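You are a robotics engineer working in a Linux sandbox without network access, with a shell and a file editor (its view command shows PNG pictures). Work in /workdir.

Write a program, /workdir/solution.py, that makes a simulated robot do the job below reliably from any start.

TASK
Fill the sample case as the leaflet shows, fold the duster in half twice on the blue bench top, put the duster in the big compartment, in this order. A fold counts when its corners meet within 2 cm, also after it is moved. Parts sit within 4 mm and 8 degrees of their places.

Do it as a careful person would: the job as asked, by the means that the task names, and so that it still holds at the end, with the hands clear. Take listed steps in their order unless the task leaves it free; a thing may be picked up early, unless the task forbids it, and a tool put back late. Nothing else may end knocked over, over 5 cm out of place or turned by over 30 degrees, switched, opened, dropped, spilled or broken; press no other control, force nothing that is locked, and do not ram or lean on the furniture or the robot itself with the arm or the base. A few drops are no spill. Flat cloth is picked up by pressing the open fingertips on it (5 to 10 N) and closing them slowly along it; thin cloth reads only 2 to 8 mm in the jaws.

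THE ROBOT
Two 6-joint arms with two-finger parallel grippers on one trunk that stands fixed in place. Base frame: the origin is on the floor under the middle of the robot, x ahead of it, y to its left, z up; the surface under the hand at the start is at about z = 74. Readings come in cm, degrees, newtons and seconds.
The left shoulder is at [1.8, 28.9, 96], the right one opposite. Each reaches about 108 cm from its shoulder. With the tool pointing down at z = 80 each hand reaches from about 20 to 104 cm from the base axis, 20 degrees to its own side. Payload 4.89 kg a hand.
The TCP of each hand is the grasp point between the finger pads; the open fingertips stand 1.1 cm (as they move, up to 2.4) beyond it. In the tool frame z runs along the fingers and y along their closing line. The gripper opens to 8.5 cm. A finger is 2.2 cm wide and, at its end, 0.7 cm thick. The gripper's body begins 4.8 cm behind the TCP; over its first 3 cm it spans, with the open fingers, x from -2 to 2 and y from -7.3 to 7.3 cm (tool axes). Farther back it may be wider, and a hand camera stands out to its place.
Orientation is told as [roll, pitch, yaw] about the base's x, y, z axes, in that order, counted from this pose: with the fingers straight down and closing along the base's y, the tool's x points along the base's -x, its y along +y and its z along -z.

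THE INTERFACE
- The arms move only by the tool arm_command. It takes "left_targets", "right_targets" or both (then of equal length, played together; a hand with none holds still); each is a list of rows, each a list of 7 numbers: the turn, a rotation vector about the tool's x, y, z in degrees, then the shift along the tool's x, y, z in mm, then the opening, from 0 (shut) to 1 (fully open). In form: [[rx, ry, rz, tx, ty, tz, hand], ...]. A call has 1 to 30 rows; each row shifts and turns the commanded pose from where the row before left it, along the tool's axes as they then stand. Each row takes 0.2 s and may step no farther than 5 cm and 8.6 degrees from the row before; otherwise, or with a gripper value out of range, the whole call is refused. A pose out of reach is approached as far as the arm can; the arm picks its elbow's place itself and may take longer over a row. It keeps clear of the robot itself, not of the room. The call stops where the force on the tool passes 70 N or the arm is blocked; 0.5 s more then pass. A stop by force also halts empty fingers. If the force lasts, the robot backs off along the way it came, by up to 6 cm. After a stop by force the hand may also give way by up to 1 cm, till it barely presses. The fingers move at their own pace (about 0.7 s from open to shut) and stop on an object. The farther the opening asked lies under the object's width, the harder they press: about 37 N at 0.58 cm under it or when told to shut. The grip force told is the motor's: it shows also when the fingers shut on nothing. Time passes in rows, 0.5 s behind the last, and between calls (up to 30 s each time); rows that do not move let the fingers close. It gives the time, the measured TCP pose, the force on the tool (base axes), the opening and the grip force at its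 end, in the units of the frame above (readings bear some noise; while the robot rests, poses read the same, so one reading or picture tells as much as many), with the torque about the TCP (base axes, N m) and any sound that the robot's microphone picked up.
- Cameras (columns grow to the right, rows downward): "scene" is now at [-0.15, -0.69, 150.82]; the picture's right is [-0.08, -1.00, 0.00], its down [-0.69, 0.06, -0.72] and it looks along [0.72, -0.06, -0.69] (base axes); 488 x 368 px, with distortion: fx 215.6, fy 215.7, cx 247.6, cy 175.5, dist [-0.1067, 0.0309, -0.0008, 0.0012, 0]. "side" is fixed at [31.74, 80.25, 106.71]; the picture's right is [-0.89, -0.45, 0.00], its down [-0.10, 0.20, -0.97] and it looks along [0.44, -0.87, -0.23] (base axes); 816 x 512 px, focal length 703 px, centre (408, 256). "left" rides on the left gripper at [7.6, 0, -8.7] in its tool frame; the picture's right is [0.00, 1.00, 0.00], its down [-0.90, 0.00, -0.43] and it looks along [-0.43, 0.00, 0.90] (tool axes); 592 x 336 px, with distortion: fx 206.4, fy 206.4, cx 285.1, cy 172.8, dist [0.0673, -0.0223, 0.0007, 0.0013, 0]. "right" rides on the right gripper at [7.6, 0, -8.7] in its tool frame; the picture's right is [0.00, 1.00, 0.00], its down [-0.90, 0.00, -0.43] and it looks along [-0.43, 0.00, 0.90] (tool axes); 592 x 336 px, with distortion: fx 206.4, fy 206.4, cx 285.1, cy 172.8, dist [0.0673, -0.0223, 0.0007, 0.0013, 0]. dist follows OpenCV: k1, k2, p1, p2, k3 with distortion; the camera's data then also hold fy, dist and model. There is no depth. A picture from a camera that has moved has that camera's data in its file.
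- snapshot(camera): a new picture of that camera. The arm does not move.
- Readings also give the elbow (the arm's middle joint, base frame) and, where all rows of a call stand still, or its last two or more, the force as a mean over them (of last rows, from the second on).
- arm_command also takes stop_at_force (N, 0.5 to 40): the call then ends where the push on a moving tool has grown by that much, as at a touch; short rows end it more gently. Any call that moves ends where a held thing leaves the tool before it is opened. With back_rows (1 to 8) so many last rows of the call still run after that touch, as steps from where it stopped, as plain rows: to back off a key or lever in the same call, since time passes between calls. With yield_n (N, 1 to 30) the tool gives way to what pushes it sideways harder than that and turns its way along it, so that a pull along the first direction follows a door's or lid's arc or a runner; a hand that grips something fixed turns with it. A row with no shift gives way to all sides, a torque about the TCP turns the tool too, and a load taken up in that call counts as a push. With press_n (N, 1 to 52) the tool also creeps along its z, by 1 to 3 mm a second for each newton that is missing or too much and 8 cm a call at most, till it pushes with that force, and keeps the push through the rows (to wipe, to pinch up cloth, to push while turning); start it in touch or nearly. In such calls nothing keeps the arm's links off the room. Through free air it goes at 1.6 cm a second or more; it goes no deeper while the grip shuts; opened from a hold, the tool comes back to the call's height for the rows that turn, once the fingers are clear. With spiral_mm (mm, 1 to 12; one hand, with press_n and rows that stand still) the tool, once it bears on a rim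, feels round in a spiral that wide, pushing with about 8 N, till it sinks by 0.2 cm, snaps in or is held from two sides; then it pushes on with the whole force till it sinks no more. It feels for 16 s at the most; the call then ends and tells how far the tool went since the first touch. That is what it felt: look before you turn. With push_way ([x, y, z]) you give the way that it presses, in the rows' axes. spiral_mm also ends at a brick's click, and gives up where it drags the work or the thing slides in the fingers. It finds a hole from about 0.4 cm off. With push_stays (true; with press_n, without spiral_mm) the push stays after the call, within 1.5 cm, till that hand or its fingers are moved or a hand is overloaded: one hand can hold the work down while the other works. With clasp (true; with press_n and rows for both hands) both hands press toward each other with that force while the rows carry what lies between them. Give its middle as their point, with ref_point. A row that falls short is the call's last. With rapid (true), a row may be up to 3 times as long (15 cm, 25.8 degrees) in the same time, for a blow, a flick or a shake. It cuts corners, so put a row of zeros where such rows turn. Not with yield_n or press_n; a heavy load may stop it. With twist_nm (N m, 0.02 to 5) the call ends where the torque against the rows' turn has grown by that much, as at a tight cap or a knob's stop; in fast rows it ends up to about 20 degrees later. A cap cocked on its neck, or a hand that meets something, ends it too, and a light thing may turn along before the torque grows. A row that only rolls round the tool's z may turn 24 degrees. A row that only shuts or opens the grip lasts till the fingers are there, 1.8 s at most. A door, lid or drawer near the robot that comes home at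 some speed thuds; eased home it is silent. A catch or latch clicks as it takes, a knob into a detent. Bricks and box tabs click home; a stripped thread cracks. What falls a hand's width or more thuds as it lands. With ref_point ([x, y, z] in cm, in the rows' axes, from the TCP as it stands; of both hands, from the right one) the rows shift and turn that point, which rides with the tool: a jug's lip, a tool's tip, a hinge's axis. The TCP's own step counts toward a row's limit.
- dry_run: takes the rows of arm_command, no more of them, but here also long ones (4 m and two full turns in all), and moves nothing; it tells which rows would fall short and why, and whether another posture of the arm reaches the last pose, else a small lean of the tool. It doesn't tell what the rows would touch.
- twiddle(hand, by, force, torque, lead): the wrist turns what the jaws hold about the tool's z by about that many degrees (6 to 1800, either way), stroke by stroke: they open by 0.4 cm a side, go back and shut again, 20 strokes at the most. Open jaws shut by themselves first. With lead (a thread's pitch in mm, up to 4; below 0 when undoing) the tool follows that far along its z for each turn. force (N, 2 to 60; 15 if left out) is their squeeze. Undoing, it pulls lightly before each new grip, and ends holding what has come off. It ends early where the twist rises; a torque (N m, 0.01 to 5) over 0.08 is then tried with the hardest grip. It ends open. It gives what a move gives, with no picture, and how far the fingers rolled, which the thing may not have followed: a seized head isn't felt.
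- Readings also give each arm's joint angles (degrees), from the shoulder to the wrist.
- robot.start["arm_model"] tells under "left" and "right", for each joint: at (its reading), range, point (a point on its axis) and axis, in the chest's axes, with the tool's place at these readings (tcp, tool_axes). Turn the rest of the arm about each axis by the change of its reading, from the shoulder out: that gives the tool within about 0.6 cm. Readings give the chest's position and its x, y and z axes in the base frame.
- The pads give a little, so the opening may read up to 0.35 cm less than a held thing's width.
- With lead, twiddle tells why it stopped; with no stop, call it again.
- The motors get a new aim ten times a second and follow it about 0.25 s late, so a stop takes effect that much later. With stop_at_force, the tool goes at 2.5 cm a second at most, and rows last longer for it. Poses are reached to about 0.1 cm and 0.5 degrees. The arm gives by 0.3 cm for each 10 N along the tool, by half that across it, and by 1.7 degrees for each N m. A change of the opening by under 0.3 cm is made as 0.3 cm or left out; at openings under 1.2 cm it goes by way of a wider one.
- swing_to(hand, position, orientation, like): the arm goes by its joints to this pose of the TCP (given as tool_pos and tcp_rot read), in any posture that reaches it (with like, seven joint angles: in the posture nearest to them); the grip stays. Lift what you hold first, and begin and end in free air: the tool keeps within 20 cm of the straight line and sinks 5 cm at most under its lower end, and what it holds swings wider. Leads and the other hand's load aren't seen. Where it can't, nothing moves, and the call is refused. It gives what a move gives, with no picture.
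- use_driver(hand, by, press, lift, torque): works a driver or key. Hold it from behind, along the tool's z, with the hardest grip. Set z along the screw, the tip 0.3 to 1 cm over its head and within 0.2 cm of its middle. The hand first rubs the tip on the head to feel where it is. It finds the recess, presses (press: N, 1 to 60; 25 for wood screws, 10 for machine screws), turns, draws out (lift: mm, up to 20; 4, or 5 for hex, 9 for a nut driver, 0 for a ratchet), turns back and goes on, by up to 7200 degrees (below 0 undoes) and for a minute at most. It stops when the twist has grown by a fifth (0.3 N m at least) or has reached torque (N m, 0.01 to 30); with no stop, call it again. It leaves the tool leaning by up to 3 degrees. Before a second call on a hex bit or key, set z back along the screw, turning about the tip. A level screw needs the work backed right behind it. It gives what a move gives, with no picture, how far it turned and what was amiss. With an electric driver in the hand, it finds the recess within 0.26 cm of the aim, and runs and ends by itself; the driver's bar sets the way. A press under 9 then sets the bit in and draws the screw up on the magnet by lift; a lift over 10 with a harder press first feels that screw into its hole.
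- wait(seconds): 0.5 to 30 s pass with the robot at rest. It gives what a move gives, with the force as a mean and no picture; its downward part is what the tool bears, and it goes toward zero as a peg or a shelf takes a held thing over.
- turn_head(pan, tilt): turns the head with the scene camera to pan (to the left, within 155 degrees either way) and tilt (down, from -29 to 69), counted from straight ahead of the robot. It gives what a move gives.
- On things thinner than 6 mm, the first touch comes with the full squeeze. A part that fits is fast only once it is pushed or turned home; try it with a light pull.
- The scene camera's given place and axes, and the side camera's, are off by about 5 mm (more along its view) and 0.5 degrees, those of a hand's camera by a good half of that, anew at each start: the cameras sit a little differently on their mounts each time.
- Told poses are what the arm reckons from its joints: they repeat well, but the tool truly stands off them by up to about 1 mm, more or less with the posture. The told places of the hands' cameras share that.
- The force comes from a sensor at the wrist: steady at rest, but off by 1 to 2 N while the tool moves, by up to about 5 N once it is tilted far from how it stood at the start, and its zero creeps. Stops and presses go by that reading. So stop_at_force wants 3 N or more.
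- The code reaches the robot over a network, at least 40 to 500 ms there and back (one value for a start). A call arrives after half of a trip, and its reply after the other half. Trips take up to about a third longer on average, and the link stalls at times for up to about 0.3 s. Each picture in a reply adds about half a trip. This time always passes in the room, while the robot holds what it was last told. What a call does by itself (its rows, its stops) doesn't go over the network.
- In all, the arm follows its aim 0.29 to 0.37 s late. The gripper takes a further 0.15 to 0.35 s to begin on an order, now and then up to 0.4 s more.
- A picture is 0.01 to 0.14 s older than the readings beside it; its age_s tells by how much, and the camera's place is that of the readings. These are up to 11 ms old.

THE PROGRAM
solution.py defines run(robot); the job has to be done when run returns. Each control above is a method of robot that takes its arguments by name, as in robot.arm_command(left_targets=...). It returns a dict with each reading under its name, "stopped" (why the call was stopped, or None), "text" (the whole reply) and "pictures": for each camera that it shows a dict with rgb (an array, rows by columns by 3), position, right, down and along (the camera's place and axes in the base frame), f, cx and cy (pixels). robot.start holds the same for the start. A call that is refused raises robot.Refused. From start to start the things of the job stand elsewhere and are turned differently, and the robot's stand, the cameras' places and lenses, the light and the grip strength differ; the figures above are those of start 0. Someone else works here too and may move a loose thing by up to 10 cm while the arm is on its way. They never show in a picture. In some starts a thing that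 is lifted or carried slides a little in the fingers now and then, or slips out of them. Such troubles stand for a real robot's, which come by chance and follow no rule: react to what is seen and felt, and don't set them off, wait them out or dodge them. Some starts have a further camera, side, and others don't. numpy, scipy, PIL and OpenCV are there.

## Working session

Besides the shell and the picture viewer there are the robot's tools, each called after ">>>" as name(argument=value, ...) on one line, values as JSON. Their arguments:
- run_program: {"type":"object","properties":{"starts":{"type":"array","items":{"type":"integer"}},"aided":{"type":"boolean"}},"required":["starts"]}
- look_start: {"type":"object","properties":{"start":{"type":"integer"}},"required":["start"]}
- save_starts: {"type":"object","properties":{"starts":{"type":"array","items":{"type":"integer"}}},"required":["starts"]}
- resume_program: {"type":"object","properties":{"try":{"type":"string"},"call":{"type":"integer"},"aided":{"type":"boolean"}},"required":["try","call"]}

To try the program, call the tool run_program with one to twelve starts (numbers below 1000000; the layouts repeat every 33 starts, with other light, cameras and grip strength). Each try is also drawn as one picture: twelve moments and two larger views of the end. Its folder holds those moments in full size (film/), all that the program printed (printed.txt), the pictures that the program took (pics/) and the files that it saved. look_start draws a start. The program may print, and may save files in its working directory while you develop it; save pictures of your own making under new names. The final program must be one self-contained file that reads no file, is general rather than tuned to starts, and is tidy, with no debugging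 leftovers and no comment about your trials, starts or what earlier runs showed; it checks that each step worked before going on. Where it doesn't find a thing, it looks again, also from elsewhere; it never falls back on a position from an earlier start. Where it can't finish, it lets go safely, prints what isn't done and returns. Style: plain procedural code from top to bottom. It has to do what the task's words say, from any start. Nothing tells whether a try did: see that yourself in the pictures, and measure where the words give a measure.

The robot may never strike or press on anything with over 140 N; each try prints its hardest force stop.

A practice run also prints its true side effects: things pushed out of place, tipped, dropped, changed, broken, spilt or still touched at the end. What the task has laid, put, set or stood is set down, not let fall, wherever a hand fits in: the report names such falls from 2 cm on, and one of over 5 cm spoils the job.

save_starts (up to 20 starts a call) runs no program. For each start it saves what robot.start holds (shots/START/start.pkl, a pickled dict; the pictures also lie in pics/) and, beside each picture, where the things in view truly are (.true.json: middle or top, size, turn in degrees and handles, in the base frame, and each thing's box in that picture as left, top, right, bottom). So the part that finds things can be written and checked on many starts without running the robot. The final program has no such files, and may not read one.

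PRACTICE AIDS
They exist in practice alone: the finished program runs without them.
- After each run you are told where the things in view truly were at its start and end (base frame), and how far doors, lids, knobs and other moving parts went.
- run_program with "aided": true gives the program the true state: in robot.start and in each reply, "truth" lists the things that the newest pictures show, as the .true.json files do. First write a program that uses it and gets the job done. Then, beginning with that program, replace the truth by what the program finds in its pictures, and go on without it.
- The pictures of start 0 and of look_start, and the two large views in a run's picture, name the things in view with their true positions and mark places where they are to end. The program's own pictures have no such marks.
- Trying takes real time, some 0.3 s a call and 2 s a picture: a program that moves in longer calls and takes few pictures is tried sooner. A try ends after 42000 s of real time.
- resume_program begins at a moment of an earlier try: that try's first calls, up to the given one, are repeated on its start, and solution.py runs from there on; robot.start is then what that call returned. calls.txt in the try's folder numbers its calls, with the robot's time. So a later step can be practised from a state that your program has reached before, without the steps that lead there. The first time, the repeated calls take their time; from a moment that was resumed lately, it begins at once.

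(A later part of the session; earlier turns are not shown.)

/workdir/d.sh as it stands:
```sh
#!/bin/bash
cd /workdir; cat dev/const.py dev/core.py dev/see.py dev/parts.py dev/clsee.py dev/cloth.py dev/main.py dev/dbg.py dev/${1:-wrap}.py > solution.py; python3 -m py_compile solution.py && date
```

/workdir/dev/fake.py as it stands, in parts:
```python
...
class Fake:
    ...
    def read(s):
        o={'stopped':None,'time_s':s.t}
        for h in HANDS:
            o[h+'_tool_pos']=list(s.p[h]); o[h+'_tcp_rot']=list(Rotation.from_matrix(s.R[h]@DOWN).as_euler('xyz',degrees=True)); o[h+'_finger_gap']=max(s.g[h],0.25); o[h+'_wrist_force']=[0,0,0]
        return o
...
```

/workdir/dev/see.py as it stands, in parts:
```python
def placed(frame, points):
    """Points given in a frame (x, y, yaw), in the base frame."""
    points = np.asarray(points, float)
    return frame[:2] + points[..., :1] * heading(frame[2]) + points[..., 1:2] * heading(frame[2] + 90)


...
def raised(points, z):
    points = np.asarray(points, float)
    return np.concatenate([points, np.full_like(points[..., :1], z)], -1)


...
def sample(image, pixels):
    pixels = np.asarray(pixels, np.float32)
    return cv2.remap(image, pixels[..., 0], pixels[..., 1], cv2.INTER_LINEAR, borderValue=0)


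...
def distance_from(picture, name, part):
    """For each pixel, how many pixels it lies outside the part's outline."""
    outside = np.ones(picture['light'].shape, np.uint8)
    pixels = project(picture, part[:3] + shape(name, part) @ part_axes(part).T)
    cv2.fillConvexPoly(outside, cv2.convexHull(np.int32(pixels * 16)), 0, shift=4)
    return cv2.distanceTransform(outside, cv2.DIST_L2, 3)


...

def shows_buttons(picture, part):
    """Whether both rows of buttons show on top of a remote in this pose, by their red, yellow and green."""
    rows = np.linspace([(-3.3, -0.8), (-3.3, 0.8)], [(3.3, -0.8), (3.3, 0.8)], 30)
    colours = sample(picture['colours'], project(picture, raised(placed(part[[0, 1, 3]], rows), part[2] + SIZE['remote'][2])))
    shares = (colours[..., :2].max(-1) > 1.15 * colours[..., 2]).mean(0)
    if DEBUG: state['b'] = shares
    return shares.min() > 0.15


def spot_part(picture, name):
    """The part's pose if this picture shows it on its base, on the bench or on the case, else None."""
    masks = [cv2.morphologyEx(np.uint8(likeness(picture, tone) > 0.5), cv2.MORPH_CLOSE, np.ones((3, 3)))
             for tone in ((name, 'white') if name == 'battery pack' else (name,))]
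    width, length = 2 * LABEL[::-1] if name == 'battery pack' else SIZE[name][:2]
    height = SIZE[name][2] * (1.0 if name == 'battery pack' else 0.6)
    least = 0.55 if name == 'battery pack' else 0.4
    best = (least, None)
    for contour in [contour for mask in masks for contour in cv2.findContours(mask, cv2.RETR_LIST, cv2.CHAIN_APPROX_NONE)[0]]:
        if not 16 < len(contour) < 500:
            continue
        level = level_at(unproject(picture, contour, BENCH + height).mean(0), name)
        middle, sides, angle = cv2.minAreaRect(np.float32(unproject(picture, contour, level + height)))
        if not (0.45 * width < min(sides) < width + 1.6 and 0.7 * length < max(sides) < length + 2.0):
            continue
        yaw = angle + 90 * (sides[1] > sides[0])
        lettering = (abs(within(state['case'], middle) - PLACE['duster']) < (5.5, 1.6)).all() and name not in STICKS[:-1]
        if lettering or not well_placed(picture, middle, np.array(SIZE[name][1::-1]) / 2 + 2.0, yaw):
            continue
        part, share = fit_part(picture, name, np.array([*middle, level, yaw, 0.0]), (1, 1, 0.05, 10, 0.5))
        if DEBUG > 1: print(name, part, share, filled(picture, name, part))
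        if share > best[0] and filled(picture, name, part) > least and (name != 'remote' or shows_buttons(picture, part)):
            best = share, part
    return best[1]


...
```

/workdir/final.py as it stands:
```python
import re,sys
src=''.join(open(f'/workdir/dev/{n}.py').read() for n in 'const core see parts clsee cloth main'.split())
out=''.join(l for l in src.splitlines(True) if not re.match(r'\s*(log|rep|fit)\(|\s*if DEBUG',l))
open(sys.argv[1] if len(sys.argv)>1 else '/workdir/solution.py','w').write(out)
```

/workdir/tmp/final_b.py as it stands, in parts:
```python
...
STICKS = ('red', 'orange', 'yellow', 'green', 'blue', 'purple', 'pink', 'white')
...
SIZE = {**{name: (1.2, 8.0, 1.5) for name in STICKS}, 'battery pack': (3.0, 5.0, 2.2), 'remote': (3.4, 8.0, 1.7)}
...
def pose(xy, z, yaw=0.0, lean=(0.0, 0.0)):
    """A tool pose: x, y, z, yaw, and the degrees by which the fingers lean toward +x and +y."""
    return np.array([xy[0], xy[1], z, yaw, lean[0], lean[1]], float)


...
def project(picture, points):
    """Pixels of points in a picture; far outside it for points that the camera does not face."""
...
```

```bash
cd /workdir && python3 - <<'E'
s=open('dev/see.py').read()
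a=s.index('def shows_buttons'); b=s.index('def spot_part')
s=s[:a]+'''def face_up(picture, name, part):
    """Whether the pack's bright label, or both rows of the remote's buttons, show on top of the part in this pose."""
    if name == 'battery pack':
        return np.percentile(picture['light'][distance_from(picture, name, part) == 0], 75) > 165
    rows = np.linspace([(-3.3, -0.8), (-3.3, 0.8)], [(3.3, -0.8), (3.3, 0.8)], 30)
    colours = sample(picture['colours'], project(picture, raised(placed(part[[0, 1, 3]], rows), part[2] + SIZE[name][2])))
    return (colours[..., :2].max(-1) > 1.15 * colours[..., 2]).mean(0).min() > 0.15


'''+s[b:]
s=s.replace("(name != 'remote' or shows_buttons(picture, part))","(name in STICKS or face_up(picture, name, part))")
open('dev/see.py','w').write(s)
E
./d.sh wrap6; python3 dev/t44.py | grep -v '^    ' | cut -c1-120 | sed -n '2,5p;16,18p'; for n in const core see parts clsee cloth main; do cp dev/$n.py dev/${n}_v10.py; done; python3 final.py && python3 chk.py; cp solution.py tmp/final_c.py; diff tmp/final_b.py tmp/final_c.py; grep -n -E 'DEBUG|log\(|T0|time\.' solution.py; awk 'length>135' solution.py
```

```text
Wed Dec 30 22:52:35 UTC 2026
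251 up [ 90.76 -20.2   74.   115.81  -0.01] fallen (None, None) 0.62s
254 up [ 90.83 -19.97  74.01 115.69  -0.06] fallen ((3.0, 5.0, 2.2), array([ 90.83, -19.82,  74.  , 114.79,   0.  ])) 0.
269 up [81.96 -5.43 74.   -0.12  0.12] fallen ((3.0, 5.0, 2.2), array([81.87, -5.39, 74.  ,  0.37,  0.  ])) 0.78s
279 up None fallen ((2.2, 5.0, 3.0), array([ 81.37, -10.14,  74.  ,  -5.5 ,   0.  ])) 0.53s
312 up None fallen (None, None) 0.28s
314 up [ 85.73 -26.66  74.02  74.86   0.2 ] fallen (None, None) 0.34s
324 up None fallen ((1.7, 8.0, 3.4), array([ 85.03, -20.08,  74.  ,  51.25,   0.  ])) 0.47s
undefined set()
unused set()
longest line 136 lines 1697
16,17c16,17
< # The heights of the bench top, of the pockets' floor and of the foam.
< BENCH, FLOOR, FOAM = 74.0, 74.5, 75.3
---
> # The heights of the bench top, of the pockets' floor, of the foam and of the case's rim.
> BENCH, FLOOR, FOAM, RIM = 74.0, 74.5, 75.3, 76.2
25a26,27
> # The width, length and height with which these parts may lie after a fall: on a side, upside down, or on an end.
> FALLEN = {'battery pack': ((2.2, 5.0, 3.0), (3.0, 5.0, 2.2), (2.2, 3.0, 5.0)), 'remote': ((1.7, 8.0, 3.4), (3.4, 8.0, 1.7))}
537a540,558
> def well_placed(picture, middle, half, yaw=0.0):
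>     """Whether a part may lie here: the bench top or the case shows round it, and close looks have not been in vain."""
>     if sum(np.linalg.norm(xy - middle) < 2.5 for xy in state['vain']) > 1:
>         return False
>     ring = placed(np.array([*middle, yaw]), [heading(angle) * half for angle in range(0, 360, 15)])
>     on_bench = sample(likeness(picture, 'bench'), project(picture, raised(ring, BENCH))[None])[0] > 0.5
>     on_case = (abs(within(state['case'], ring)) < CASE + 0.5).all(1)
>     return (on_bench | on_case).mean() >= 0.5 and 50 < middle[0] < 112 and abs(middle[1]) < 90
> 
> 
> def face_up(picture, name, part):
>     """Whether the pack's bright label, or both rows of the remote's buttons, show on top of the part in this pose."""
>     if name == 'battery pack':
>         return np.percentile(picture['light'][distance_from(picture, name, part) == 0], 75) > 165
>     rows = np.linspace([(-3.3, -0.8), (-3.3, 0.8)], [(3.3, -0.8), (3.3, 0.8)], 30)
>     colours = sample(picture['colours'], project(picture, raised(placed(part[[0, 1, 3]], rows), part[2] + SIZE[name][2])))
>     return (colours[..., :2].max(-1) > 1.15 * colours[..., 2]).mean(0).min() > 0.15
> 
> 
539c560
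<     """The part's pose if this picture shows it on the bench or on the case, else None."""
---
>     """The part's pose if this picture shows it on its base, on the bench or on the case, else None."""
542d562
<     bench = likeness(picture, 'bench')
554,557c574
<         frame = np.array([*middle, angle + 90 * (sides[1] > sides[0])])
<         ring = placed(frame, [heading(a) * (np.array(SIZE[name][1::-1]) / 2 + 2.0) for a in range(0, 360, 15)])
<         on_bench = sample(bench, project(picture, raised(ring, BENCH))[None])[0] > 0.5
<         on_case = (abs(within(state['case'], ring)) < CASE + 0.5).all(1)
---
>         yaw = angle + 90 * (sides[1] > sides[0])
559c576
<         if (on_bench | on_case).mean() < 0.5 or lettering or not (50 < middle[0] < 112 and abs(middle[1]) < 90):
---
>         if lettering or not well_placed(picture, middle, np.array(SIZE[name][1::-1]) / 2 + 2.0, yaw):
561,562c578,579
<         part, share = fit_part(picture, name, np.array([*middle, level, frame[2], 0.0]), (1, 1, 0.05, 10, 0.5))
<         if share > best[0] and filled(picture, name, part) > least:
---
>         part, share = fit_part(picture, name, np.array([*middle, level, yaw, 0.0]), (1, 1, 0.05, 10, 0.5))
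>         if share > best[0] and filled(picture, name, part) > least and (name in STICKS or face_up(picture, name, part)):
566a584,648
> def silhouette(picture, frame, half, low, high):
>     """The corners of a box, as the picture's camera casts them on the level of the foam."""
>     eye, corners = picture['position'], placed(frame, rectangle(half))
>     return np.concatenate([eye[:2] + (corners - eye[:2]) * (eye[2] - FOAM) / (eye[2] - z) for z in (low, high)])
> 
> 
> def stray_patches(picture, name):
>     """The outlines of patches that are as black as the battery pack or as white as the remote, and not part of the case."""
>     case, origin = state['case'], np.array([50.0, picture['position'][1] - 60])
> 
>     def plan(image):
>         return plan_view(picture, image * picture['shown'], origin, (62, 120), CELL, FOAM)
> 
>     def covered(boxes):
>         area = np.zeros(light.shape, np.uint8)
>         for middle, *box in boxes:
>             corners = silhouette(picture, np.append(placed(case, middle), case[2]), *box) - origin
>             cv2.fillConvexPoly(area, cv2.convexHull(np.int32(corners[:, ::-1] / CELL)), 1)
>         return area > 0
> 
>     light = plan(cv2.blur(picture['light'], (2, 2)))
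>     # Off the case, grey is the remote's shaded side or the pack's label.
>     grey = (plan(likeness(picture, 'shaded label')) > 0.5) & ~covered([((0, 0), CASE, BENCH, RIM)])
>     if name == 'remote':
>         mask = grey | (plan(likeness(picture, 'shaded white')) > 0.7)
>         mask &= ~covered([(PLACE['white'], np.array(SIZE['white'][:2]) / 2 + 0.2, FOAM, RIM)])
>     else:
>         # The case's hollows are nearly as dark as the pack.
>         hollows = covered((PLACE[other], np.ptp(pocket(other), axis=0) / 2 + 0.3, FLOOR, FOAM)
>                           for other in PLACE if other not in state['seated'])
>         floor = np.median(np.append(light[hollows & (light > 0)], 60))
>         mask = (light > 0) & (light < np.where(hollows, 0.8 * floor, np.where(grey, 150, 72)))
>     rim = [(np.eye(2)[k] * end * (CASE[k] - 0.4), np.where(np.eye(2)[k], 0.6, CASE + 0.2), BENCH, RIM)
>            for k in (0, 1) for end in (1, -1)]
>     mask = np.uint8(mask & ~covered(rim))
>     cv2.drawContours(mask, cv2.findContours(mask, cv2.RETR_EXTERNAL, cv2.CHAIN_APPROX_NONE)[0], -1, 1, cv2.FILLED)
>     mask = cv2.morphologyEx(mask, cv2.MORPH_OPEN, np.ones((7, 7)))
>     contours = cv2.findContours(mask, cv2.RETR_EXTERNAL, cv2.CHAIN_APPROX_NONE)[0]
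>     return [origin + CELL * contour[:, 0, ::-1] for contour in contours
>             if 7 < cv2.contourArea(contour) * CELL ** 2 < 70
>             and cv2.contourArea(contour) > 0.8 * cv2.contourArea(cv2.convexHull(contour))]
> 
> 
> def spot_fallen(picture, name):
>     """The size with which the part lies and its pose, from its silhouette. Both are None if it is not to be seen."""
>     ways = heading(np.arange(0, 360, 10))
> 
>     def misses(x):
>         box = silhouette(picture, start + x[:3], np.array(size[1::-1]) / 2, level, level + size[2])
>         return np.append((box @ ways).max(0) - (patch @ ways).max(0) - x[3], x / (10, 10, 100, 0.3))
> 
>     best = (0.25, None, None)
>     for patch in stray_patches(picture, name):
>         middle = patch.mean(0)
>         level = level_at(middle, name)
>         for size in FALLEN[name] if well_placed(picture, middle, np.full(2, 6.5)) else ():
>             for start in (np.append(middle, yaw) for yaw in range(0, 180, 30)):
>                 x = robust_fit(misses, np.zeros(4), 1.0)
>                 # Seen along its length, a part on its side looks much like one on its end, which is the rarer.
>                 miss = np.sqrt(np.mean(misses(x) ** 2)) + 0.08 * (size[2] > size[1])
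>                 if miss < best[0]:
>                     best = miss, size, np.insert(start + x[:3], [2, 3], [level, 0.0])
>     return best[1:]
> 
> 
620c702
<             if part is not None:
---
>             if part is not None and name not in state['fallen']:
624a707,717
> def sight(picture, name):
>     """The part's pose as this picture shows it, or None. Notes how it lies if it is off its base."""
>     size, part = None, spot_part(picture, name)
>     if part is None and name in FALLEN:
>         size, part = spot_fallen(picture, name)
>     state['fallen'].pop(name, None)
>     if size is not None:
>         state['fallen'][name] = size
>     return part
> 
> 
643c736,738
<             survey(hand_for(y), y, x, z)
---
>             part = sight(survey(hand_for(y), y, x, z), name)
>             if part is not None:
>                 state['parts'][name] = part
712c807,808
<     width, length, _ = SIZE[name]
---
>     fallen = state['fallen'].get(name)
>     (width, length, _), doubt = fallen or SIZE[name], 1.2 if fallen else 0.0
715c811
<     opening = min(JAWS, length + 1.2 if twist > 1 else width / np.cos(twist) + 2.2 * np.tan(twist) + 1.6)
---
>     opening = min(JAWS, doubt + (length + 1.2 if twist > 1 else width / np.cos(twist) + 2.2 * np.tan(twist) + 1.6))
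717,718c813,814
<     travel(hand, drawn_back(tips_at(part, part[2], yaw, opening, pitch, roll), 9), opening=opening)
<     seen = spot_part(look(hand), name)
---
>     travel(hand, drawn_back(tips_at(part, part[2], yaw, opening, pitch, roll), 14 if fallen else 9), opening=opening)
>     seen = sight(look(hand), name)
720a817
>         state['vain'].append(part[:2])
723c820
<     if np.linalg.norm(seen[:2] - part[:2]) > 2.0 or abs(turn) > 12:
---
>     if np.linalg.norm(seen[:2] - part[:2]) > 2.0 or abs(turn) > 12 or state['fallen'].get(name) != fallen:
739c836
<     if not across_jaws - 0.35 < gap(hand) < across_jaws + (0.6 if twist < 0.1 else 1.5):
---
>     if not -0.35 - doubt < gap(hand) - across_jaws < doubt + (0.6 if twist < 0.1 else 1.5):
820,823c917,935
< def set_upright(name):
<     """Rolls a stick that lies on its side back onto its base, holding it by its ends."""
<     def rollers(spot):
<         return [(hand, yaw) for hand in HANDS[::-1] for yaw in grasp_yaws(hand, spot, 30, 90) if yaw in grasp_yaws(hand, spot, -40, 90)]
---
> def rollers(part, pitches):
>     """The hands and their yaws that can hold the part by its ends at both of these pitches."""
>     return [(hand, yaw) for hand in HANDS[::-1] for yaw in grasp_yaws(hand, part, pitches[0], 90)
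>             if yaw in grasp_yaws(hand, part, pitches[1], 90)]
> 
> 
> def roll_over(hand, name, yaw, pitches, width, height):
>     """Holds a part by its ends, turns it from one pitch to the other and sets it down. Returns its place, or None."""
>     hold = take(hand, name, state['parts'][name], yaw, pitches[0], rise=max(height / 2 - 0.7, 0.15))
>     if hold is None:
>         return None
>     middle = held_part(hand, hold) + [0, 0, height / 2, 0, 0]
>     hold = hold_of(where(hand), middle)
>     rolled = middle + [0, 0, min(width - height, 0) / 2, 0, pitches[1] - pitches[0]]
>     clear = middle[2] + (np.hypot(width, height) - height) / 2 + 0.85
>     go(hand, *(shifted(holding(hold, part), dz=clear - part[2]) for part in (middle, rolled)))
>     go(hand, holding(hold, rolled), step=0.25, stop_at_force=3.5)
>     let_go(hand, JAWS)
>     return np.array([*middle[:2], BENCH, middle[3] + 90, 0.0])
825,826c937,941
<     part = find_part(name)
<     if part is None or not relay(name, part, rollers, (7.0, 4.5)):
---
> 
> def set_upright(name):
>     """Rolls a stick that lies on its side back onto its base, trying both ways."""
>     pitches, part = (-40, 30), find_part(name)
>     if part is None or not relay(name, part, lambda spot: rollers(spot, pitches), (7.0, 4.5)):
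828,840c943,946
<     hand, yaw = rollers(state['parts'][name])[0]
<     for first, last in ((-40, 30), (30, -40)):
<         hold = take(hand, name, state['parts'][name], yaw, first)
<         if hold is None:
<             return
<         middle = held_part(hand, hold) + [0, 0, 0.6, 0, 0]
<         hold = hold_of(where(hand), middle)
<         rolled = middle + [0, 0, 0, 0, last - first]
<         go(hand, holding(hold, middle + [0, 0, 1.2, 0, 0]), holding(hold, rolled + [0, 0, 1.2, 0, 0]))
<         go(hand, holding(hold, rolled), step=0.25, stop_at_force=3.5)
<         let_go(hand, JAWS)
<         part = np.array([*middle[:2], BENCH, yaw + 90, 0.0])
<         yaws = grasp_yaws(hand, part, 0)
---
>     hand, yaw = rollers(state['parts'][name], pitches)[0]
>     for way in (1, -1):
>         part = roll_over(hand, name, yaw, pitches[::way], SIZE[name][2], SIZE[name][0])
>         yaws = [] if part is None else grasp_yaws(hand, part, 0)
849a956,969
> def turn_face_up(name, part):
>     """Rolls a fallen battery pack or remote on, face by face, till it lies on its base."""
>     pitches = (-45, 35)
>     relay(name, part, lambda spot: all(rollers(spot + [dx, 0, 0, 0, 0], pitches) for dx in (0, -2, 2)), (7.0, 5.0))
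>     for _ in range(7):
>         ways = rollers(state['parts'][name], pitches) if name in state['fallen'] and name in state['parts'] else []
>         if not ways:
>             return
>         (hand, yaw), (width, length, height) = ways[0], state['fallen'][name]
>         part = roll_over(hand, name, yaw, pitches, width, height)
>         if part is not None:
>             state['parts'][name], state['fallen'][name] = part, (height, length, width)
> 
> 
929a1050,1052
>     if name in state['fallen']:
>         turn_face_up(name, part)
>         return False
962c1085,1086
<         state['seated'] = {name for name in state['seated'] if filled(picture, name, seat(name)) > 0.3}
---
>         state['seated'] = {name for name in state['seated']
>                            if filled(picture, name, seat(name)) > (0.6 if name == 'battery pack' else 0.3)}
1513c1637,1638
<             for _ in range(8):
---
>             state['vain'] = []
>             for _ in range(10):
1564c1689
<                  side='left', missed=[], opening={hand: JAWS for hand in HANDS},
---
>                  fallen={}, vain=[], side='left', missed=[], opening={hand: JAWS for hand in HANDS},
    if not take_edge({hand: (end - MARGIN * SIDE[hand], 1.2 * overhang, 20, 1) for hand, end, overhang in zip(HANDS, ends, overhangs)}):
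```

>>> run_program(starts=[324,325,326,327,328,329,330,331,332,333,334,335])

```text
start 324: the program ran to its end; ended at 918 s after 446 calls; force stops 0; side effects: none; picture: runs/030_start324/film.png
truly, at the start (base frame, cm): sample case middle [84.0, 11.2, 75.1], turned -84.0 degrees; neon sample middle [90.0, -11.6, 74.8], turned 84.0 degrees; neon sample middle [69.3, -33.4, 74.8], turned 104.0 degrees; neon sample middle [81.2, -18.5, 74.8], turned 84.0 degrees; neon sample middle [96.1, -36.8, 74.8], turned 6.0 degrees; neon sample middle [69.5, -26.9, 74.8], turned -80.0 degrees; neon sample middle [100.9, -22.3, 74.8], turned 168.0 degrees; neon sample middle [71.5, -9.3, 74.8], turned 85.0 degrees; neon sample middle [83.4, -26.2, 74.8], turned -167.0 degrees; remote middle [100.5, -12.1, 74.8], turned -87.0 degrees; battery pack middle [91.0, -23.4, 75.1], turned 41.0 degrees; duster middle [87.2, 42.3, 76.2], its own corners [[78.6, 47.3, 75.4], [85.9, 44.7, 74.1], [93.6, 43.7, 74.1], [80.4, 46.8, 75.8]], 19% lying open; blue bench top top [99.0, 20.0, 74.0], turned -90.0 degrees; big compartment top [77.6, 14.6, 74.5], turned -84.0 degrees
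truly, at the end (base frame, cm): sample case middle [83.6, 11.2, 75.1], turned -84.0 degrees; neon sample middle [92.7, 23.6, 75.3], turned 96.0 degrees; neon sample middle [93.0, 20.4, 75.3], turned -84.0 degrees; neon sample middle [93.3, 17.1, 75.3], turned 96.0 degrees; neon sample middle [93.8, 13.8, 75.3], turned 96.0 degrees; neon sample middle [94.1, 10.5, 75.3], turned -84.0 degrees; neon sample middle [94.3, 7.3, 75.3], turned -84.0 degrees; neon sample middle [94.7, 4.0, 75.3], turned 96.0 degrees; neon sample middle [95.0, 0.8, 75.3], turned -84.0 degrees; remote middle [83.3, 1.1, 75.3], turned -84.0 degrees; battery pack middle [74.1, 0.2, 75.6], turned 96.0 degrees; duster middle [76.7, 14.8, 75.0], its own corners [[69.0, 20.8, 75.0], [69.0, 20.8, 75.2], [68.9, 20.9, 75.4], [69.0, 20.7, 74.8]], 26% lying open; blue bench top top [99.0, 20.0, 74.0], turned -90.0 degrees; big compartment top [77.2, 14.6, 74.5], turned -84.0 degrees; marker middle [75.1, -79.8, 74.8], turned 5.0 degrees
Done.

start 325: the program ran to its end; ended at 828 s after 434 calls; force stops 0; side effects: none; picture: runs/030_start325/film.png
truly, at the start (base frame, cm): sample case middle [80.6, 9.9, 75.1], turned -89.0 degrees; neon sample middle [83.3, -32.1, 74.8], turned -11.0 degrees; neon sample middle [75.1, -39.4, 74.8], turned -95.0 degrees; neon sample middle [66.6, -24.2, 74.8], turned -84.0 degrees; neon sample middle [79.4, -21.3, 74.8], turned -100.0 degrees; neon sample middle [92.6, -33.6, 74.8], turned -72.0 degrees; neon sample middle [97.5, -22.9, 74.8], turned 150.0 degrees; neon sample middle [75.1, -13.0, 74.8], turned 19.0 degrees; neon sample middle [64.7, -15.6, 74.8], turned -83.0 degrees; remote middle [90.7, -12.9, 74.8], turned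 -63.0 degrees; battery pack middle [77.3, -27.2, 75.1], turned -8.0 degrees; duster middle [80.9, 44.0, 76.5], its own corners [[72.8, 49.9, 74.3], [80.9, 45.6, 74.1], [88.2, 45.0, 74.1], [75.5, 49.7, 76.4]], 19% lying open; blue bench top top [94.0, 20.0, 74.0], turned -90.0 degrees; big compartment top [74.5, 13.7, 74.5], turned -89.0 degrees
truly, at the end (base frame, cm): sample case middle [80.3, 9.9, 75.1], turned -89.0 degrees; neon sample middle [90.4, 21.6, 75.3], turned 91.0 degrees; neon sample middle [90.5, 18.3, 75.3], turned -89.0 degrees; neon sample middle [90.5, 15.0, 75.3], turned -89.0 degrees; neon sample middle [90.6, 11.7, 75.3], turned -89.0 degrees; neon sample middle [90.6, 8.4, 75.3], turned -89.0 degrees; neon sample middle [90.7, 5.1, 75.3], turned 91.0 degrees; neon sample middle [90.8, 1.8, 75.3], turned 91.0 degrees; neon sample middle [90.9, -1.5, 75.3], turned -89.0 degrees; remote middle [79.2, -0.2, 75.3], turned -89.0 degrees; battery pack middle [69.9, -0.4, 75.6], turned -89.0 degrees; duster middle [74.1, 13.7, 74.9], its own corners [[67.0, 6.8, 74.8], [67.2, 6.7, 75.0], [67.5, 6.5, 76.0], [67.2, 6.5, 74.7]], 26% lying open; blue bench top top [94.0, 20.0, 74.0], turned -90.0 degrees; big compartment top [74.2, 13.7, 74.5], turned -89.0 degrees; marker middle [70.1, -79.8, 74.8], turned 5.0 degrees; torch middle [70.0, -87.0, 75.2], turned -6.0 degrees
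Done.

start 326: the program ran to its end; ended at 757 s after 371 calls; force stops 0; side effects: none; picture: runs/030_start326/film.png
truly, at the start (base frame, cm): sample case middle [79.3, 3.1, 75.1], turned -93.0 degrees; neon sample middle [85.0, -26.8, 74.8], turned -99.0 degrees; neon sample middle [86.6, -45.4, 74.8], turned 71.0 degrees; neon sample middle [71.5, -32.0, 74.8], turned 133.0 degrees; neon sample middle [97.4, -42.1, 74.8], turned 163.0 degrees; neon sample middle [64.9, -44.2, 74.8], turned 46.0 degrees; neon sample middle [71.5, -38.0, 74.8], turned -91.0 degrees; neon sample middle [87.2, -39.1, 74.8], turned 88.0 degrees; neon sample middle [67.2, -23.3, 74.8], turned 75.0 degrees; remote middle [91.8, -18.3, 74.8], turned -110.0 degrees; battery pack middle [96.4, -29.0, 75.1], turned -80.0 degrees; duster middle [84.6, 37.3, 76.5], its own corners [[77.4, 44.4, 76.3], [85.1, 39.2, 74.1], [91.6, 37.7, 74.1], [79.9, 42.8, 77.5]], 18% lying open; blue bench top top [94.0, 10.0, 74.0], turned -90.0 degrees; big compartment top [73.6, 7.4, 74.5], turned -93.0 degrees
truly, at the end (base frame, cm): sample case middle [78.8, 3.1, 75.1], turned -93.0 degrees; neon sample middle [89.8, 14.1, 75.3], turned -93.0 degrees; neon sample middle [89.5, 10.8, 75.3], turned 87.0 degrees; neon sample middle [89.3, 7.6, 75.3], turned 87.0 degrees; neon sample middle [89.2, 4.3, 75.3], turned 87.0 degrees; neon sample middle [89.0, 1.1, 75.3], turned 87.0 degrees; neon sample middle [88.9, -2.3, 75.3], turned -93.0 degrees; neon sample middle [88.7, -5.5, 75.3], turned 87.0 degrees; neon sample middle [88.6, -8.9, 75.3], turned 87.0 degrees; remote middle [77.0, -6.7, 75.3], turned -93.0 degrees; battery pack middle [67.7, -6.3, 75.6], turned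 -93.0 degrees; duster middle [71.7, 7.8, 75.1], its own corners [[65.1, 14.9, 74.9], [66.2, 14.9, 75.2], [65.6, 15.2, 74.7], [65.6, 15.2, 74.9]], 25% lying open; blue bench top top [94.0, 10.0, 74.0], turned -90.0 degrees; big compartment top [73.0, 7.4, 74.5], turned -93.0 degrees
Done.

start 327: the program ran to its end; ended at 685 s after 389 calls; force stops 0; side effects: none; picture: runs/030_start327/film.png
truly, at the start (base frame, cm): sample case middle [77.0, 1.8, 75.1], turned -2.0 degrees; neon sample middle [71.1, -44.9, 74.8], turned -161.0 degrees; neon sample middle [82.8, -43.2, 74.8], turned 148.0 degrees; neon sample middle [65.7, -21.7, 74.8], turned -94.0 degrees; neon sample middle [98.9, -11.1, 74.8], turned 145.0 degrees; neon sample middle [66.4, -37.7, 74.8], turned 91.0 degrees; neon sample middle [100.5, -34.0, 74.8], turned -10.0 degrees; neon sample middle [74.4, -32.9, 74.8], turned -84.0 degrees; neon sample middle [63.1, -27.3, 74.8], turned -125.0 degrees; remote middle [80.4, -24.8, 74.8], turned 83.0 degrees; battery pack middle [91.4, -33.8, 75.1], turned 44.0 degrees; duster middle [86.1, 32.0, 76.4], its own corners [[80.2, 39.8, 75.6], [87.0, 35.7, 74.1], [93.6, 30.3, 74.1], [82.2, 37.6, 77.1]], 19% lying open; blue bench top top [94.0, 10.0, 74.0], turned -90.0 degrees; big compartment top [72.8, -4.1, 74.5], turned -2.0 degrees
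truly, at the end (base frame, cm): sample case middle [77.0, 1.8, 75.1], turned -2.0 degrees; neon sample middle [65.8, 12.4, 75.3], turned -2.0 degrees; neon sample middle [69.0, 12.4, 75.3], turned 178.0 degrees; neon sample middle [72.4, 12.3, 75.3], turned -2.0 degrees; neon sample middle [75.6, 12.2, 75.3], turned 178.0 degrees; neon sample middle [78.9, 12.1, 75.3], turned 178.0 degrees; neon sample middle [82.2, 12.0, 75.3], turned -1.0 degrees; neon sample middle [85.5, 11.8, 75.3], turned -2.0 degrees; neon sample middle [88.7, 11.9, 75.3], turned 178.0 degrees; remote middle [87.0, 0.2, 75.3], turned 178.0 degrees; battery pack middle [86.7, -9.1, 75.6], turned 178.0 degrees; duster middle [72.2, -3.8, 75.1], its own corners [[65.2, -11.6, 74.6], [65.0, -10.9, 75.0], [66.3, -10.6, 75.5], [64.5, -9.0, 74.8]], 26% lying open; blue bench top top [94.0, 10.0, 74.0], turned -90.0 degrees; big compartment top [72.8, -4.1, 74.5], turned -2.0 degrees
Done.

start 328: the program ran to its end; ended at 822 s after 481 calls; force stops 0; side effects: none; picture: runs/030_start328/film.png
truly, at the start (base frame, cm): sample case middle [80.8, 11.0, 75.1], turned 163.0 degrees; neon sample middle [60.0, -17.4, 74.8], turned 171.0 degrees; neon sample middle [77.3, -18.4, 74.8], turned -59.0 degrees; neon sample middle [73.7, -11.7, 74.8], turned -89.0 degrees; neon sample middle [77.0, -25.6, 74.8], turned -58.0 degrees; neon sample middle [66.8, -23.3, 74.8], turned -89.0 degrees; neon sample middle [75.1, -36.6, 74.8], turned 116.0 degrees; neon sample middle [84.3, -20.5, 74.8], turned -9.0 degrees; neon sample middle [67.5, -28.4, 74.8], turned -105.0 degrees; remote middle [90.3, -22.1, 74.8], turned 163.0 degrees; battery pack middle [96.7, -20.4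, 75.1], turned -2.0 degrees; duster middle [83.4, 44.2, 75.7], its own corners [[75.0, 51.0, 74.9], [82.7, 45.8, 74.1], [91.4, 44.0, 74.1], [83.1, 54.1, 74.1]], 26% lying open; blue bench top top [94.0, 20.0, 74.0], turned -90.0 degrees; big compartment top [86.4, 15.5, 74.5], turned 163.0 degrees
truly, at the end (base frame, cm): sample case middle [80.7, 10.7, 75.1], turned 163.0 degrees; neon sample middle [88.7, -2.5, 75.3], turned 163.0 degrees; neon sample middle [85.7, -1.5, 75.3], turned -17.0 degrees; neon sample middle [82.5, -0.7, 75.3], turned -17.0 degrees; neon sample middle [79.2, 0.3, 75.3], turned -17.0 degrees; neon sample middle [76.1, 1.2, 75.3], turned -17.0 degrees; neon sample middle [72.9, 2.1, 75.3], turned 163.0 degrees; neon sample middle [69.8, 3.1, 75.3], turned -17.0 degrees; neon sample middle [66.7, 4.0, 75.3], turned -17.0 degrees; remote middle [71.4, 14.7, 75.3], turned 163.0 degrees; battery pack middle [74.2, 23.5, 75.6], turned -17.0 degrees; duster middle [86.2, 15.6, 75.2], its own corners [[81.3, 23.5, 74.7], [82.0, 24.0, 74.6], [81.8, 24.1, 75.8], [81.9, 24.1, 74.8]], 25% lying open; blue bench top top [94.0, 20.0, 74.0], turned -90.0 degrees; big compartment top [86.2, 15.3, 74.5], turned 163.0 degrees; marker middle [70.1, -79.8, 74.8], turned 5.0 degrees; torch middle [70.0, -87.0, 75.2], turned -6.0 degrees
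Done.

start 329: the program ran to its end; ended at 746 s after 371 calls; force stops 0; side effects: none; picture: runs/030_start329/film.png
truly, at the start (base frame, cm): sample case middle [82.7, 3.9, 75.1], turned -96.0 degrees; neon sample middle [80.4, -26.5, 74.8], turned 99.0 degrees; neon sample middle [68.5, -33.9, 74.8], turned 34.0 degrees; neon sample middle [68.2, -23.8, 74.8], turned -154.0 degrees; neon sample middle [88.3, -20.2, 74.8], turned -110.0 degrees; neon sample middle [85.6, -47.2, 74.8], turned -126.0 degrees; neon sample middle [77.2, -39.0, 74.8], turned -72.0 degrees; neon sample middle [76.4, -20.7, 74.8], turned -113.0 degrees; neon sample middle [71.8, -44.3, 74.8], turned -70.0 degrees; remote middle [97.8, -34.9, 74.8], turned 85.0 degrees; battery pack middle [85.3, -40.1, 75.1], turned 162.0 degrees; duster middle [84.6, 28.8, 76.0], its own corners [[76.0, 32.4, 74.6], [84.2, 32.1, 74.1], [93.9, 27.8, 74.3], [75.9, 33.1, 74.2]], 20% lying open; blue bench top top [94.0, 10.0, 74.0], turned -90.0 degrees; big compartment top [77.2, 8.5, 74.5], turned -96.0 degrees
truly, at the end (base frame, cm): sample case middle [82.4, 3.9, 75.1], turned -96.0 degrees; neon sample middle [93.9, 14.3, 75.3], turned 84.0 degrees; neon sample middle [93.6, 11.0, 75.3], turned 84.0 degrees; neon sample middle [93.2, 7.7, 75.3], turned -96.0 degrees; neon sample middle [92.8, 4.4, 75.3], turned -96.0 degrees; neon sample middle [92.5, 1.2, 75.3], turned -96.0 degrees; neon sample middle [92.2, -2.1, 75.3], turned -96.0 degrees; neon sample middle [91.8, -5.3, 75.3], turned -96.0 degrees; neon sample middle [91.5, -8.6, 75.3], turned -96.0 degrees; remote middle [80.1, -5.9, 75.3], turned 84.0 degrees; battery pack middle [70.8, -4.9, 75.6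], turned 84.0 degrees; duster middle [76.3, 8.5, 75.1], its own corners [[68.7, 2.3, 74.7], [68.6, 2.8, 74.6], [68.9, 2.2, 75.1], [68.8, 2.2, 74.9]], 25% lying open; blue bench top top [94.0, 10.0, 74.0], turned -90.0 degrees; big compartment top [76.9, 8.5, 74.5], turned -96.0 degrees
Done.

start 330: the program ran to its end; ended at 714 s after 361 calls; force stops 0; side effects: none; picture: runs/030_start330/film.png
truly, at the start (base frame, cm): sample case middle [81.7, 0.9, 75.1], turned 165.0 degrees; neon sample middle [98.4, -38.3, 74.8], turned -103.0 degrees; neon sample middle [71.1, -30.1, 74.8], turned -85.0 degrees; neon sample middle [68.4, -22.5, 74.8], turned -107.0 degrees; neon sample middle [67.7, -35.6, 74.8], turned -75.0 degrees; neon sample middle [77.1, -41.9, 74.8], turned 101.0 degrees; neon sample middle [86.5, -34.9, 74.8], turned -86.0 degrees; neon sample middle [81.4, -21.8, 74.8], turned -87.0 degrees; neon sample middle [68.2, -42.1, 74.8], turned 48.0 degrees; remote middle [99.2, -26.6, 74.8], turned 173.0 degrees; battery pack middle [83.9, -28.3, 75.1], turned 105.0 degrees; duster middle [82.5, 32.8, 76.4], its own corners [[78.6, 42.4, 76.4], [83.4, 36.8, 74.1], [91.5, 28.5, 74.5], [81.4, 40.2, 76.4]], 20% lying open; blue bench top top [94.0, 10.0, 74.0], turned -90.0 degrees; big compartment top [87.2, 5.7, 74.5], turned 165.0 degrees
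truly, at the end (base frame, cm): sample case middle [81.7, 0.7, 75.1], turned 165.0 degrees; neon sample middle [90.1, -12.4, 75.3], turned -15.0 degrees; neon sample middle [87.0, -11.5, 75.3], turned -14.0 degrees; neon sample middle [83.7, -10.5, 75.3], turned -15.0 degrees; neon sample middle [80.6, -9.7, 75.3], turned -15.0 degrees; neon sample middle [77.3, -8.9, 75.3], turned 165.0 degrees; neon sample middle [74.2, -8.0, 75.3], turned -15.0 degrees; neon sample middle [71.0, -7.2, 75.3], turned -15.0 degrees; neon sample middle [67.8, -6.4, 75.3], turned 165.0 degrees; remote middle [72.3, 4.5, 75.3], turned -15.0 degrees; battery pack middle [74.8, 13.4, 75.6], turned 165.0 degrees; duster middle [86.8, 5.5, 74.9], its own corners [[78.1, 0.5, 75.1], [78.5, 0.7, 74.9], [78.3, 0.5, 74.7], [78.5, 0.4, 75.2]], 26% lying open; blue bench top top [94.0, 10.0, 74.0], turned -90.0 degrees; big compartment top [87.1, 5.5, 74.5], turned 165.0 degrees; marker middle [70.1, -89.8, 74.8], turned 5.0 degrees
Done.

start 331: the program ran to its end; ended at 785 s after 446 calls; force stops 0; side effects: none; picture: runs/030_start331/film.png
truly, at the start (base frame, cm): sample case middle [77.6, 3.5, 75.1], turned 176.0 degrees; neon sample middle [106.2, -37.5, 74.8], turned -39.0 degrees; neon sample middle [78.2, -33.3, 74.8], turned -77.0 degrees; neon sample middle [69.3, -25.0, 74.8], turned 166.0 degrees; neon sample middle [81.8, -22.6, 74.8], turned 151.0 degrees; neon sample middle [67.6, -36.5, 74.8], turned -81.0 degrees; neon sample middle [63.5, -21.5, 74.8], turned -4.0 degrees; neon sample middle [74.1, -21.3, 74.8], turned 178.0 degrees; neon sample middle [99.1, -30.0, 74.8], turned -103.0 degrees; remote middle [94.3, -20.1, 74.8],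 turned 164.0 degrees; battery pack middle [90.4, -39.3, 75.1], turned 70.0 degrees; duster middle [82.9, 30.2, 75.7], its own corners [[76.9, 37.6, 76.3], [81.6, 33.3, 74.1], [95.3, 25.2, 74.1], [80.9, 38.0, 76.2]], 27% lying open; blue bench top top [94.0, 10.0, 74.0], turned -90.0 degrees; big compartment top [82.1, 9.2, 74.5], turned 176.0 degrees
truly, at the end (base frame, cm): sample case middle [77.5, 3.3, 75.1], turned 176.0 degrees; neon sample middle [88.3, -8.0, 75.3], turned 176.0 degrees; neon sample middle [85.0, -7.7, 75.3], turned -4.0 degrees; neon sample middle [81.7, -7.4, 75.3], turned 175.0 degrees; neon sample middle [78.4, -7.3, 75.3], turned 176.0 degrees; neon sample middle [75.0, -6.9, 75.3], turned -4.0 degrees; neon sample middle [71.8, -6.7, 75.3], turned -5.0 degrees; neon sample middle [68.6, -6.5, 75.3], turned 175.0 degrees; neon sample middle [65.3, -6.3, 75.3], turned -5.0 degrees; remote middle [67.7, 5.2, 75.3], turned 176.0 degrees; battery pack middle [68.4, 14.4, 75.6], turned 175.0 degrees; duster middle [81.7, 8.9, 74.9], its own corners [[74.2, 2.5, 75.0], [74.5, 2.7, 75.2], [74.0, 2.3, 74.6], [74.1, 2.4, 74.8]], 26% lying open; blue bench top top [94.0, 10.0, 74.0], turned -90.0 degrees; big compartment top [82.0, 9.0, 74.5], turned 176.0 degrees; marker middle [70.1, -89.8, 74.8], turned 5.0 degrees
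Done.

start 332: the program ran to its end; ended at 1177 s after 564 calls; force stops 0; side effects: none; picture: runs/030_start332/film.png
truly, at the start (base frame, cm): sample case middle [87.3, -7.3, 75.1], turned 86.0 degrees; neon sample middle [102.3, -33.7, 74.8], turned -157.0 degrees; neon sample middle [91.8, -44.4, 74.8], turned 137.0 degrees; neon sample middle [71.9, -55.5, 74.8], turned 111.0 degrees; neon sample middle [71.1, -45.5, 74.8], turned 117.0 degrees; neon sample middle [91.0, -29.2, 74.8], turned 125.0 degrees; neon sample middle [80.5, -53.0, 74.8], turned 9.0 degrees; neon sample middle [82.9, -40.4, 74.8], turned -3.0 degrees; neon sample middle [68.9, -40.0, 74.8], turned -103.0 degrees; remote middle [87.6, -53.2, 74.8], turned 86.0 degrees; battery pack middle [81.1, -31.3, 75.1], turned -103.0 degrees; duster middle [81.3, 24.0, 75.8], its own corners [[74.3, 30.8, 76.3], [80.1, 27.3, 74.1], [90.6, 23.6, 74.5], [74.4, 30.2, 74.9]], 21% lying open; blue bench top top [99.0, 0.0, 74.0], turned -90.0 degrees; big compartment top [93.0, -11.7, 74.5], turned 86.0 degrees
truly, at the end (base frame, cm): sample case middle [87.0, -7.3, 75.1], turned 86.0 degrees; neon sample middle [75.9, -18.1, 75.3], turned 87.0 degrees; neon sample middle [76.1, -14.8, 75.3], turned 87.0 degrees; neon sample middle [76.2, -11.5, 75.3], turned 87.0 degrees; neon sample middle [76.5, -8.2, 75.3], turned 87.0 degrees; neon sample middle [76.6, -4.9, 75.3], turned 86.0 degrees; neon sample middle [76.8, -1.7, 75.3], turned 87.0 degrees; neon sample middle [77.0, 1.7, 75.3], turned 86.0 degrees; neon sample middle [77.2, 5.0, 75.3], turned -94.0 degrees; remote middle [88.7, 2.7, 75.3], turned 86.0 degrees; battery pack middle [97.9, 2.0, 75.6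], turned 87.0 degrees; duster middle [92.3, -11.8, 74.9], its own corners [[85.0, -18.3, 74.9], [84.9, -18.2, 74.8], [85.3, -18.4, 75.2], [84.8, -18.2, 75.1]], 26% lying open; blue bench top top [99.0, 0.0, 74.0], turned -90.0 degrees; big compartment top [92.7, -11.6, 74.5], turned 86.0 degrees
Done.

start 333: the program ran to its end; ended at 1662 s after 931 calls; force stops 0; side effects: none; picture: runs/030_start333/film.png
truly, at the start (base frame, cm): sample case middle [83.3, 12.6, 75.1], turned -93.0 degrees; neon sample middle [85.8, -15.9, 74.8], turned -173.0 degrees; neon sample middle [70.5, -18.9, 74.8], turned 154.0 degrees; neon sample middle [64.4, -6.1, 74.8], turned -92.0 degrees; neon sample middle [83.0, -24.7, 74.8], turned -101.0 degrees; neon sample middle [67.6, -30.8, 74.8], turned 65.0 degrees; neon sample middle [71.5, -39.5, 74.8], turned 4.0 degrees; neon sample middle [74.0, -8.4, 74.8], turned -96.0 degrees; neon sample middle [78.2, -28.4, 74.8], turned -88.0 degrees; remote middle [93.4, -17.0, 74.8], turned 14.0 degrees; battery pack middle [88.1, -32.9, 75.1], turned 134.0 degrees; duster middle [77.5, 35.8, 75.7], its own corners [[72.0, 44.6, 74.7], [77.5, 39.4, 74.1], [86.7, 32.3, 74.1], [81.7, 45.0, 74.3]], 25% lying open; blue bench top top [94.0, 20.0, 74.0], turned -90.0 degrees; big compartment top [77.5, 16.9, 74.5], turned -93.0 degrees
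truly, at the end (base frame, cm): sample case middle [83.1, 12.6, 75.1], turned -93.0 degrees; neon sample middle [94.0, 23.5, 75.3], turned -93.0 degrees; neon sample middle [93.8, 20.2, 75.3], turned -93.0 degrees; neon sample middle [93.7, 17.0, 75.3], turned -93.0 degrees; neon sample middle [93.6, 13.6, 75.3], turned 87.0 degrees; neon sample middle [93.3, 10.4, 75.3], turned 87.0 degrees; neon sample middle [93.1, 7.1, 75.3], turned 87.0 degrees; neon sample middle [92.9, 3.8, 75.3], turned -93.0 degrees; neon sample middle [92.8, 0.6, 75.3], turned -93.0 degrees; remote middle [81.3, 2.7, 75.3], turned -93.0 degrees; battery pack middle [72.0, 3.3, 75.6], turned 87.0 degrees; duster middle [76.7, 16.7, 75.3], its own corners [[69.1, 10.3, 74.8], [70.1, 10.1, 74.8], [70.0, 10.0, 74.6], [69.6, 10.2, 75.3]], 25% lying open; blue bench top top [94.0, 20.0, 74.0], turned -90.0 degrees; big compartment top [77.3, 16.9, 74.5], turned -93.0 degrees; marker middle [70.1, -79.8, 74.8], turned 5.0 degrees; torch middle [70.0, -87.0, 75.2], turned -6.0 degrees
Done.

start 334: the program ran to its end; ended at 907 s after 492 calls; force stops 0; side effects: none; picture: runs/030_start334/film.png
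truly, at the start (base frame, cm): sample case middle [79.9, 1.5, 75.1], turned 82.0 degrees; neon sample middle [79.0, -20.0, 74.8], turned -79.0 degrees; neon sample middle [65.3, -30.4, 74.8], turned -87.0 degrees; neon sample middle [72.6, -25.0, 74.8], turned 96.0 degrees; neon sample middle [77.4, -42.8, 74.8], turned -88.0 degrees; neon sample middle [64.5, -39.6, 74.8], turned -57.0 degrees; neon sample middle [73.6, -33.4, 74.8], turned 157.0 degrees; neon sample middle [95.9, -20.1, 74.8], turned 42.0 degrees; neon sample middle [63.5, -23.4, 74.8], turned 179.0 degrees; remote middle [86.8, -33.4, 74.8], turned -107.0 degrees; battery pack middle [103.0, -29.0, 75.1], turned -63.0 degrees; duster middle [77.2, 32.3, 75.7], its own corners [[69.1, 39.5, 75.6], [76.3, 36.0, 74.1], [87.4, 28.3, 74.6], [77.7, 42.0, 74.1]], 27% lying open; blue bench top top [94.0, 10.0, 74.0], turned -90.0 degrees; big compartment top [85.3, -3.3, 74.5], turned 82.0 degrees
truly, at the end (base frame, cm): sample case middle [79.6, 1.5, 75.1], turned 82.0 degrees; neon sample middle [67.8, -8.5, 75.3], turned -98.0 degrees; neon sample middle [68.2, -5.2, 75.3], turned -98.0 degrees; neon sample middle [68.6, -2.0, 75.3], turned 82.0 degrees; neon sample middle [69.0, 1.3, 75.3], turned -97.0 degrees; neon sample middle [69.5, 4.6, 75.3], turned -98.0 degrees; neon sample middle [70.0, 7.9, 75.3], turned 82.0 degrees; neon sample middle [70.3, 11.1, 75.3], turned 82.0 degrees; neon sample middle [70.8, 14.4, 75.3], turned 82.0 degrees; remote middle [82.1, 11.3, 75.3], turned -98.0 degrees; battery pack middle [91.3, 10.0, 75.6], turned -97.0 degrees; duster middle [84.6, -3.7, 74.8], its own corners [[76.6, -9.5, 74.6], [76.4, -9.5, 74.8], [76.4, -9.4, 74.9], [76.9, -9.6, 75.1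]], 27% lying open; blue bench top top [94.0, 10.0, 74.0], turned -90.0 degrees; big compartment top [85.1, -3.2, 74.5], turned 82.0 degrees
Done.

start 335: the program ran to its end; ended at 706 s after 407 calls; force stops 0; side effects: none; picture: runs/030_start335/film.png
truly, at the start (base frame, cm): sample case middle [78.0, 2.9, 75.1], turned -86.0 degrees; neon sample middle [71.9, -24.4, 74.8], turned -72.0 degrees; neon sample middle [88.1, -46.4, 74.8], turned -58.0 degrees; neon sample middle [63.5, -20.3, 74.8], turned -156.0 degrees; neon sample middle [76.8, -29.8, 74.8], turned -72.0 degrees; neon sample middle [64.3, -30.9, 74.8], turned -163.0 degrees; neon sample middle [79.3, -35.8, 74.8], turned 69.0 degrees; neon sample middle [87.9, -28.6, 74.8], turned -64.0 degrees; neon sample middle [67.3, -48.1, 74.8], turned -146.0 degrees; remote middle [87.2, -18.5, 74.8], turned 50.0 degrees; battery pack middle [95.8, -25.2, 75.1], turned -92.0 degrees; duster middle [83.7, 26.8, 76.1], its own corners [[78.2, 35.7, 74.2], [83.5, 29.1, 74.1], [92.3, 24.4, 74.1], [81.3, 33.5, 76.3]], 20% lying open; blue bench top top [94.0, 10.0, 74.0], turned -90.0 degrees; big compartment top [71.7, 6.4, 74.5], turned -86.0 degrees
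truly, at the end (base frame, cm): sample case middle [77.7, 2.9, 75.1], turned -86.0 degrees; neon sample middle [87.2, 15.1, 75.3], turned -86.0 degrees; neon sample middle [87.3, 11.9, 75.3], turned -86.0 degrees; neon sample middle [87.6, 8.6, 75.3], turned -86.0 degrees; neon sample middle [87.8, 5.3, 75.3], turned -86.0 degrees; neon sample middle [88.1, 2.1, 75.3], turned -85.0 degrees; neon sample middle [88.4, -1.3, 75.3], turned 94.0 degrees; neon sample middle [88.6, -4.5, 75.3], turned -86.0 degrees; neon sample middle [88.9, -7.9, 75.3], turned -86.0 degrees; remote middle [77.2, -7.2, 75.3], turned 94.0 degrees; battery pack middle [67.9, -7.9, 75.6], turned -86.0 degrees; duster middle [70.9, 6.1, 74.9], its own corners [[64.5, -1.0, 75.4], [64.4, -1.4, 74.6], [64.2, -1.2, 75.3], [64.6, -1.1, 75.3]], 26% lying open; blue bench top top [94.0, 10.0, 74.0], turned -90.0 degrees; big compartment top [71.4, 6.4, 74.5], turned -86.0 degrees
Done.
```

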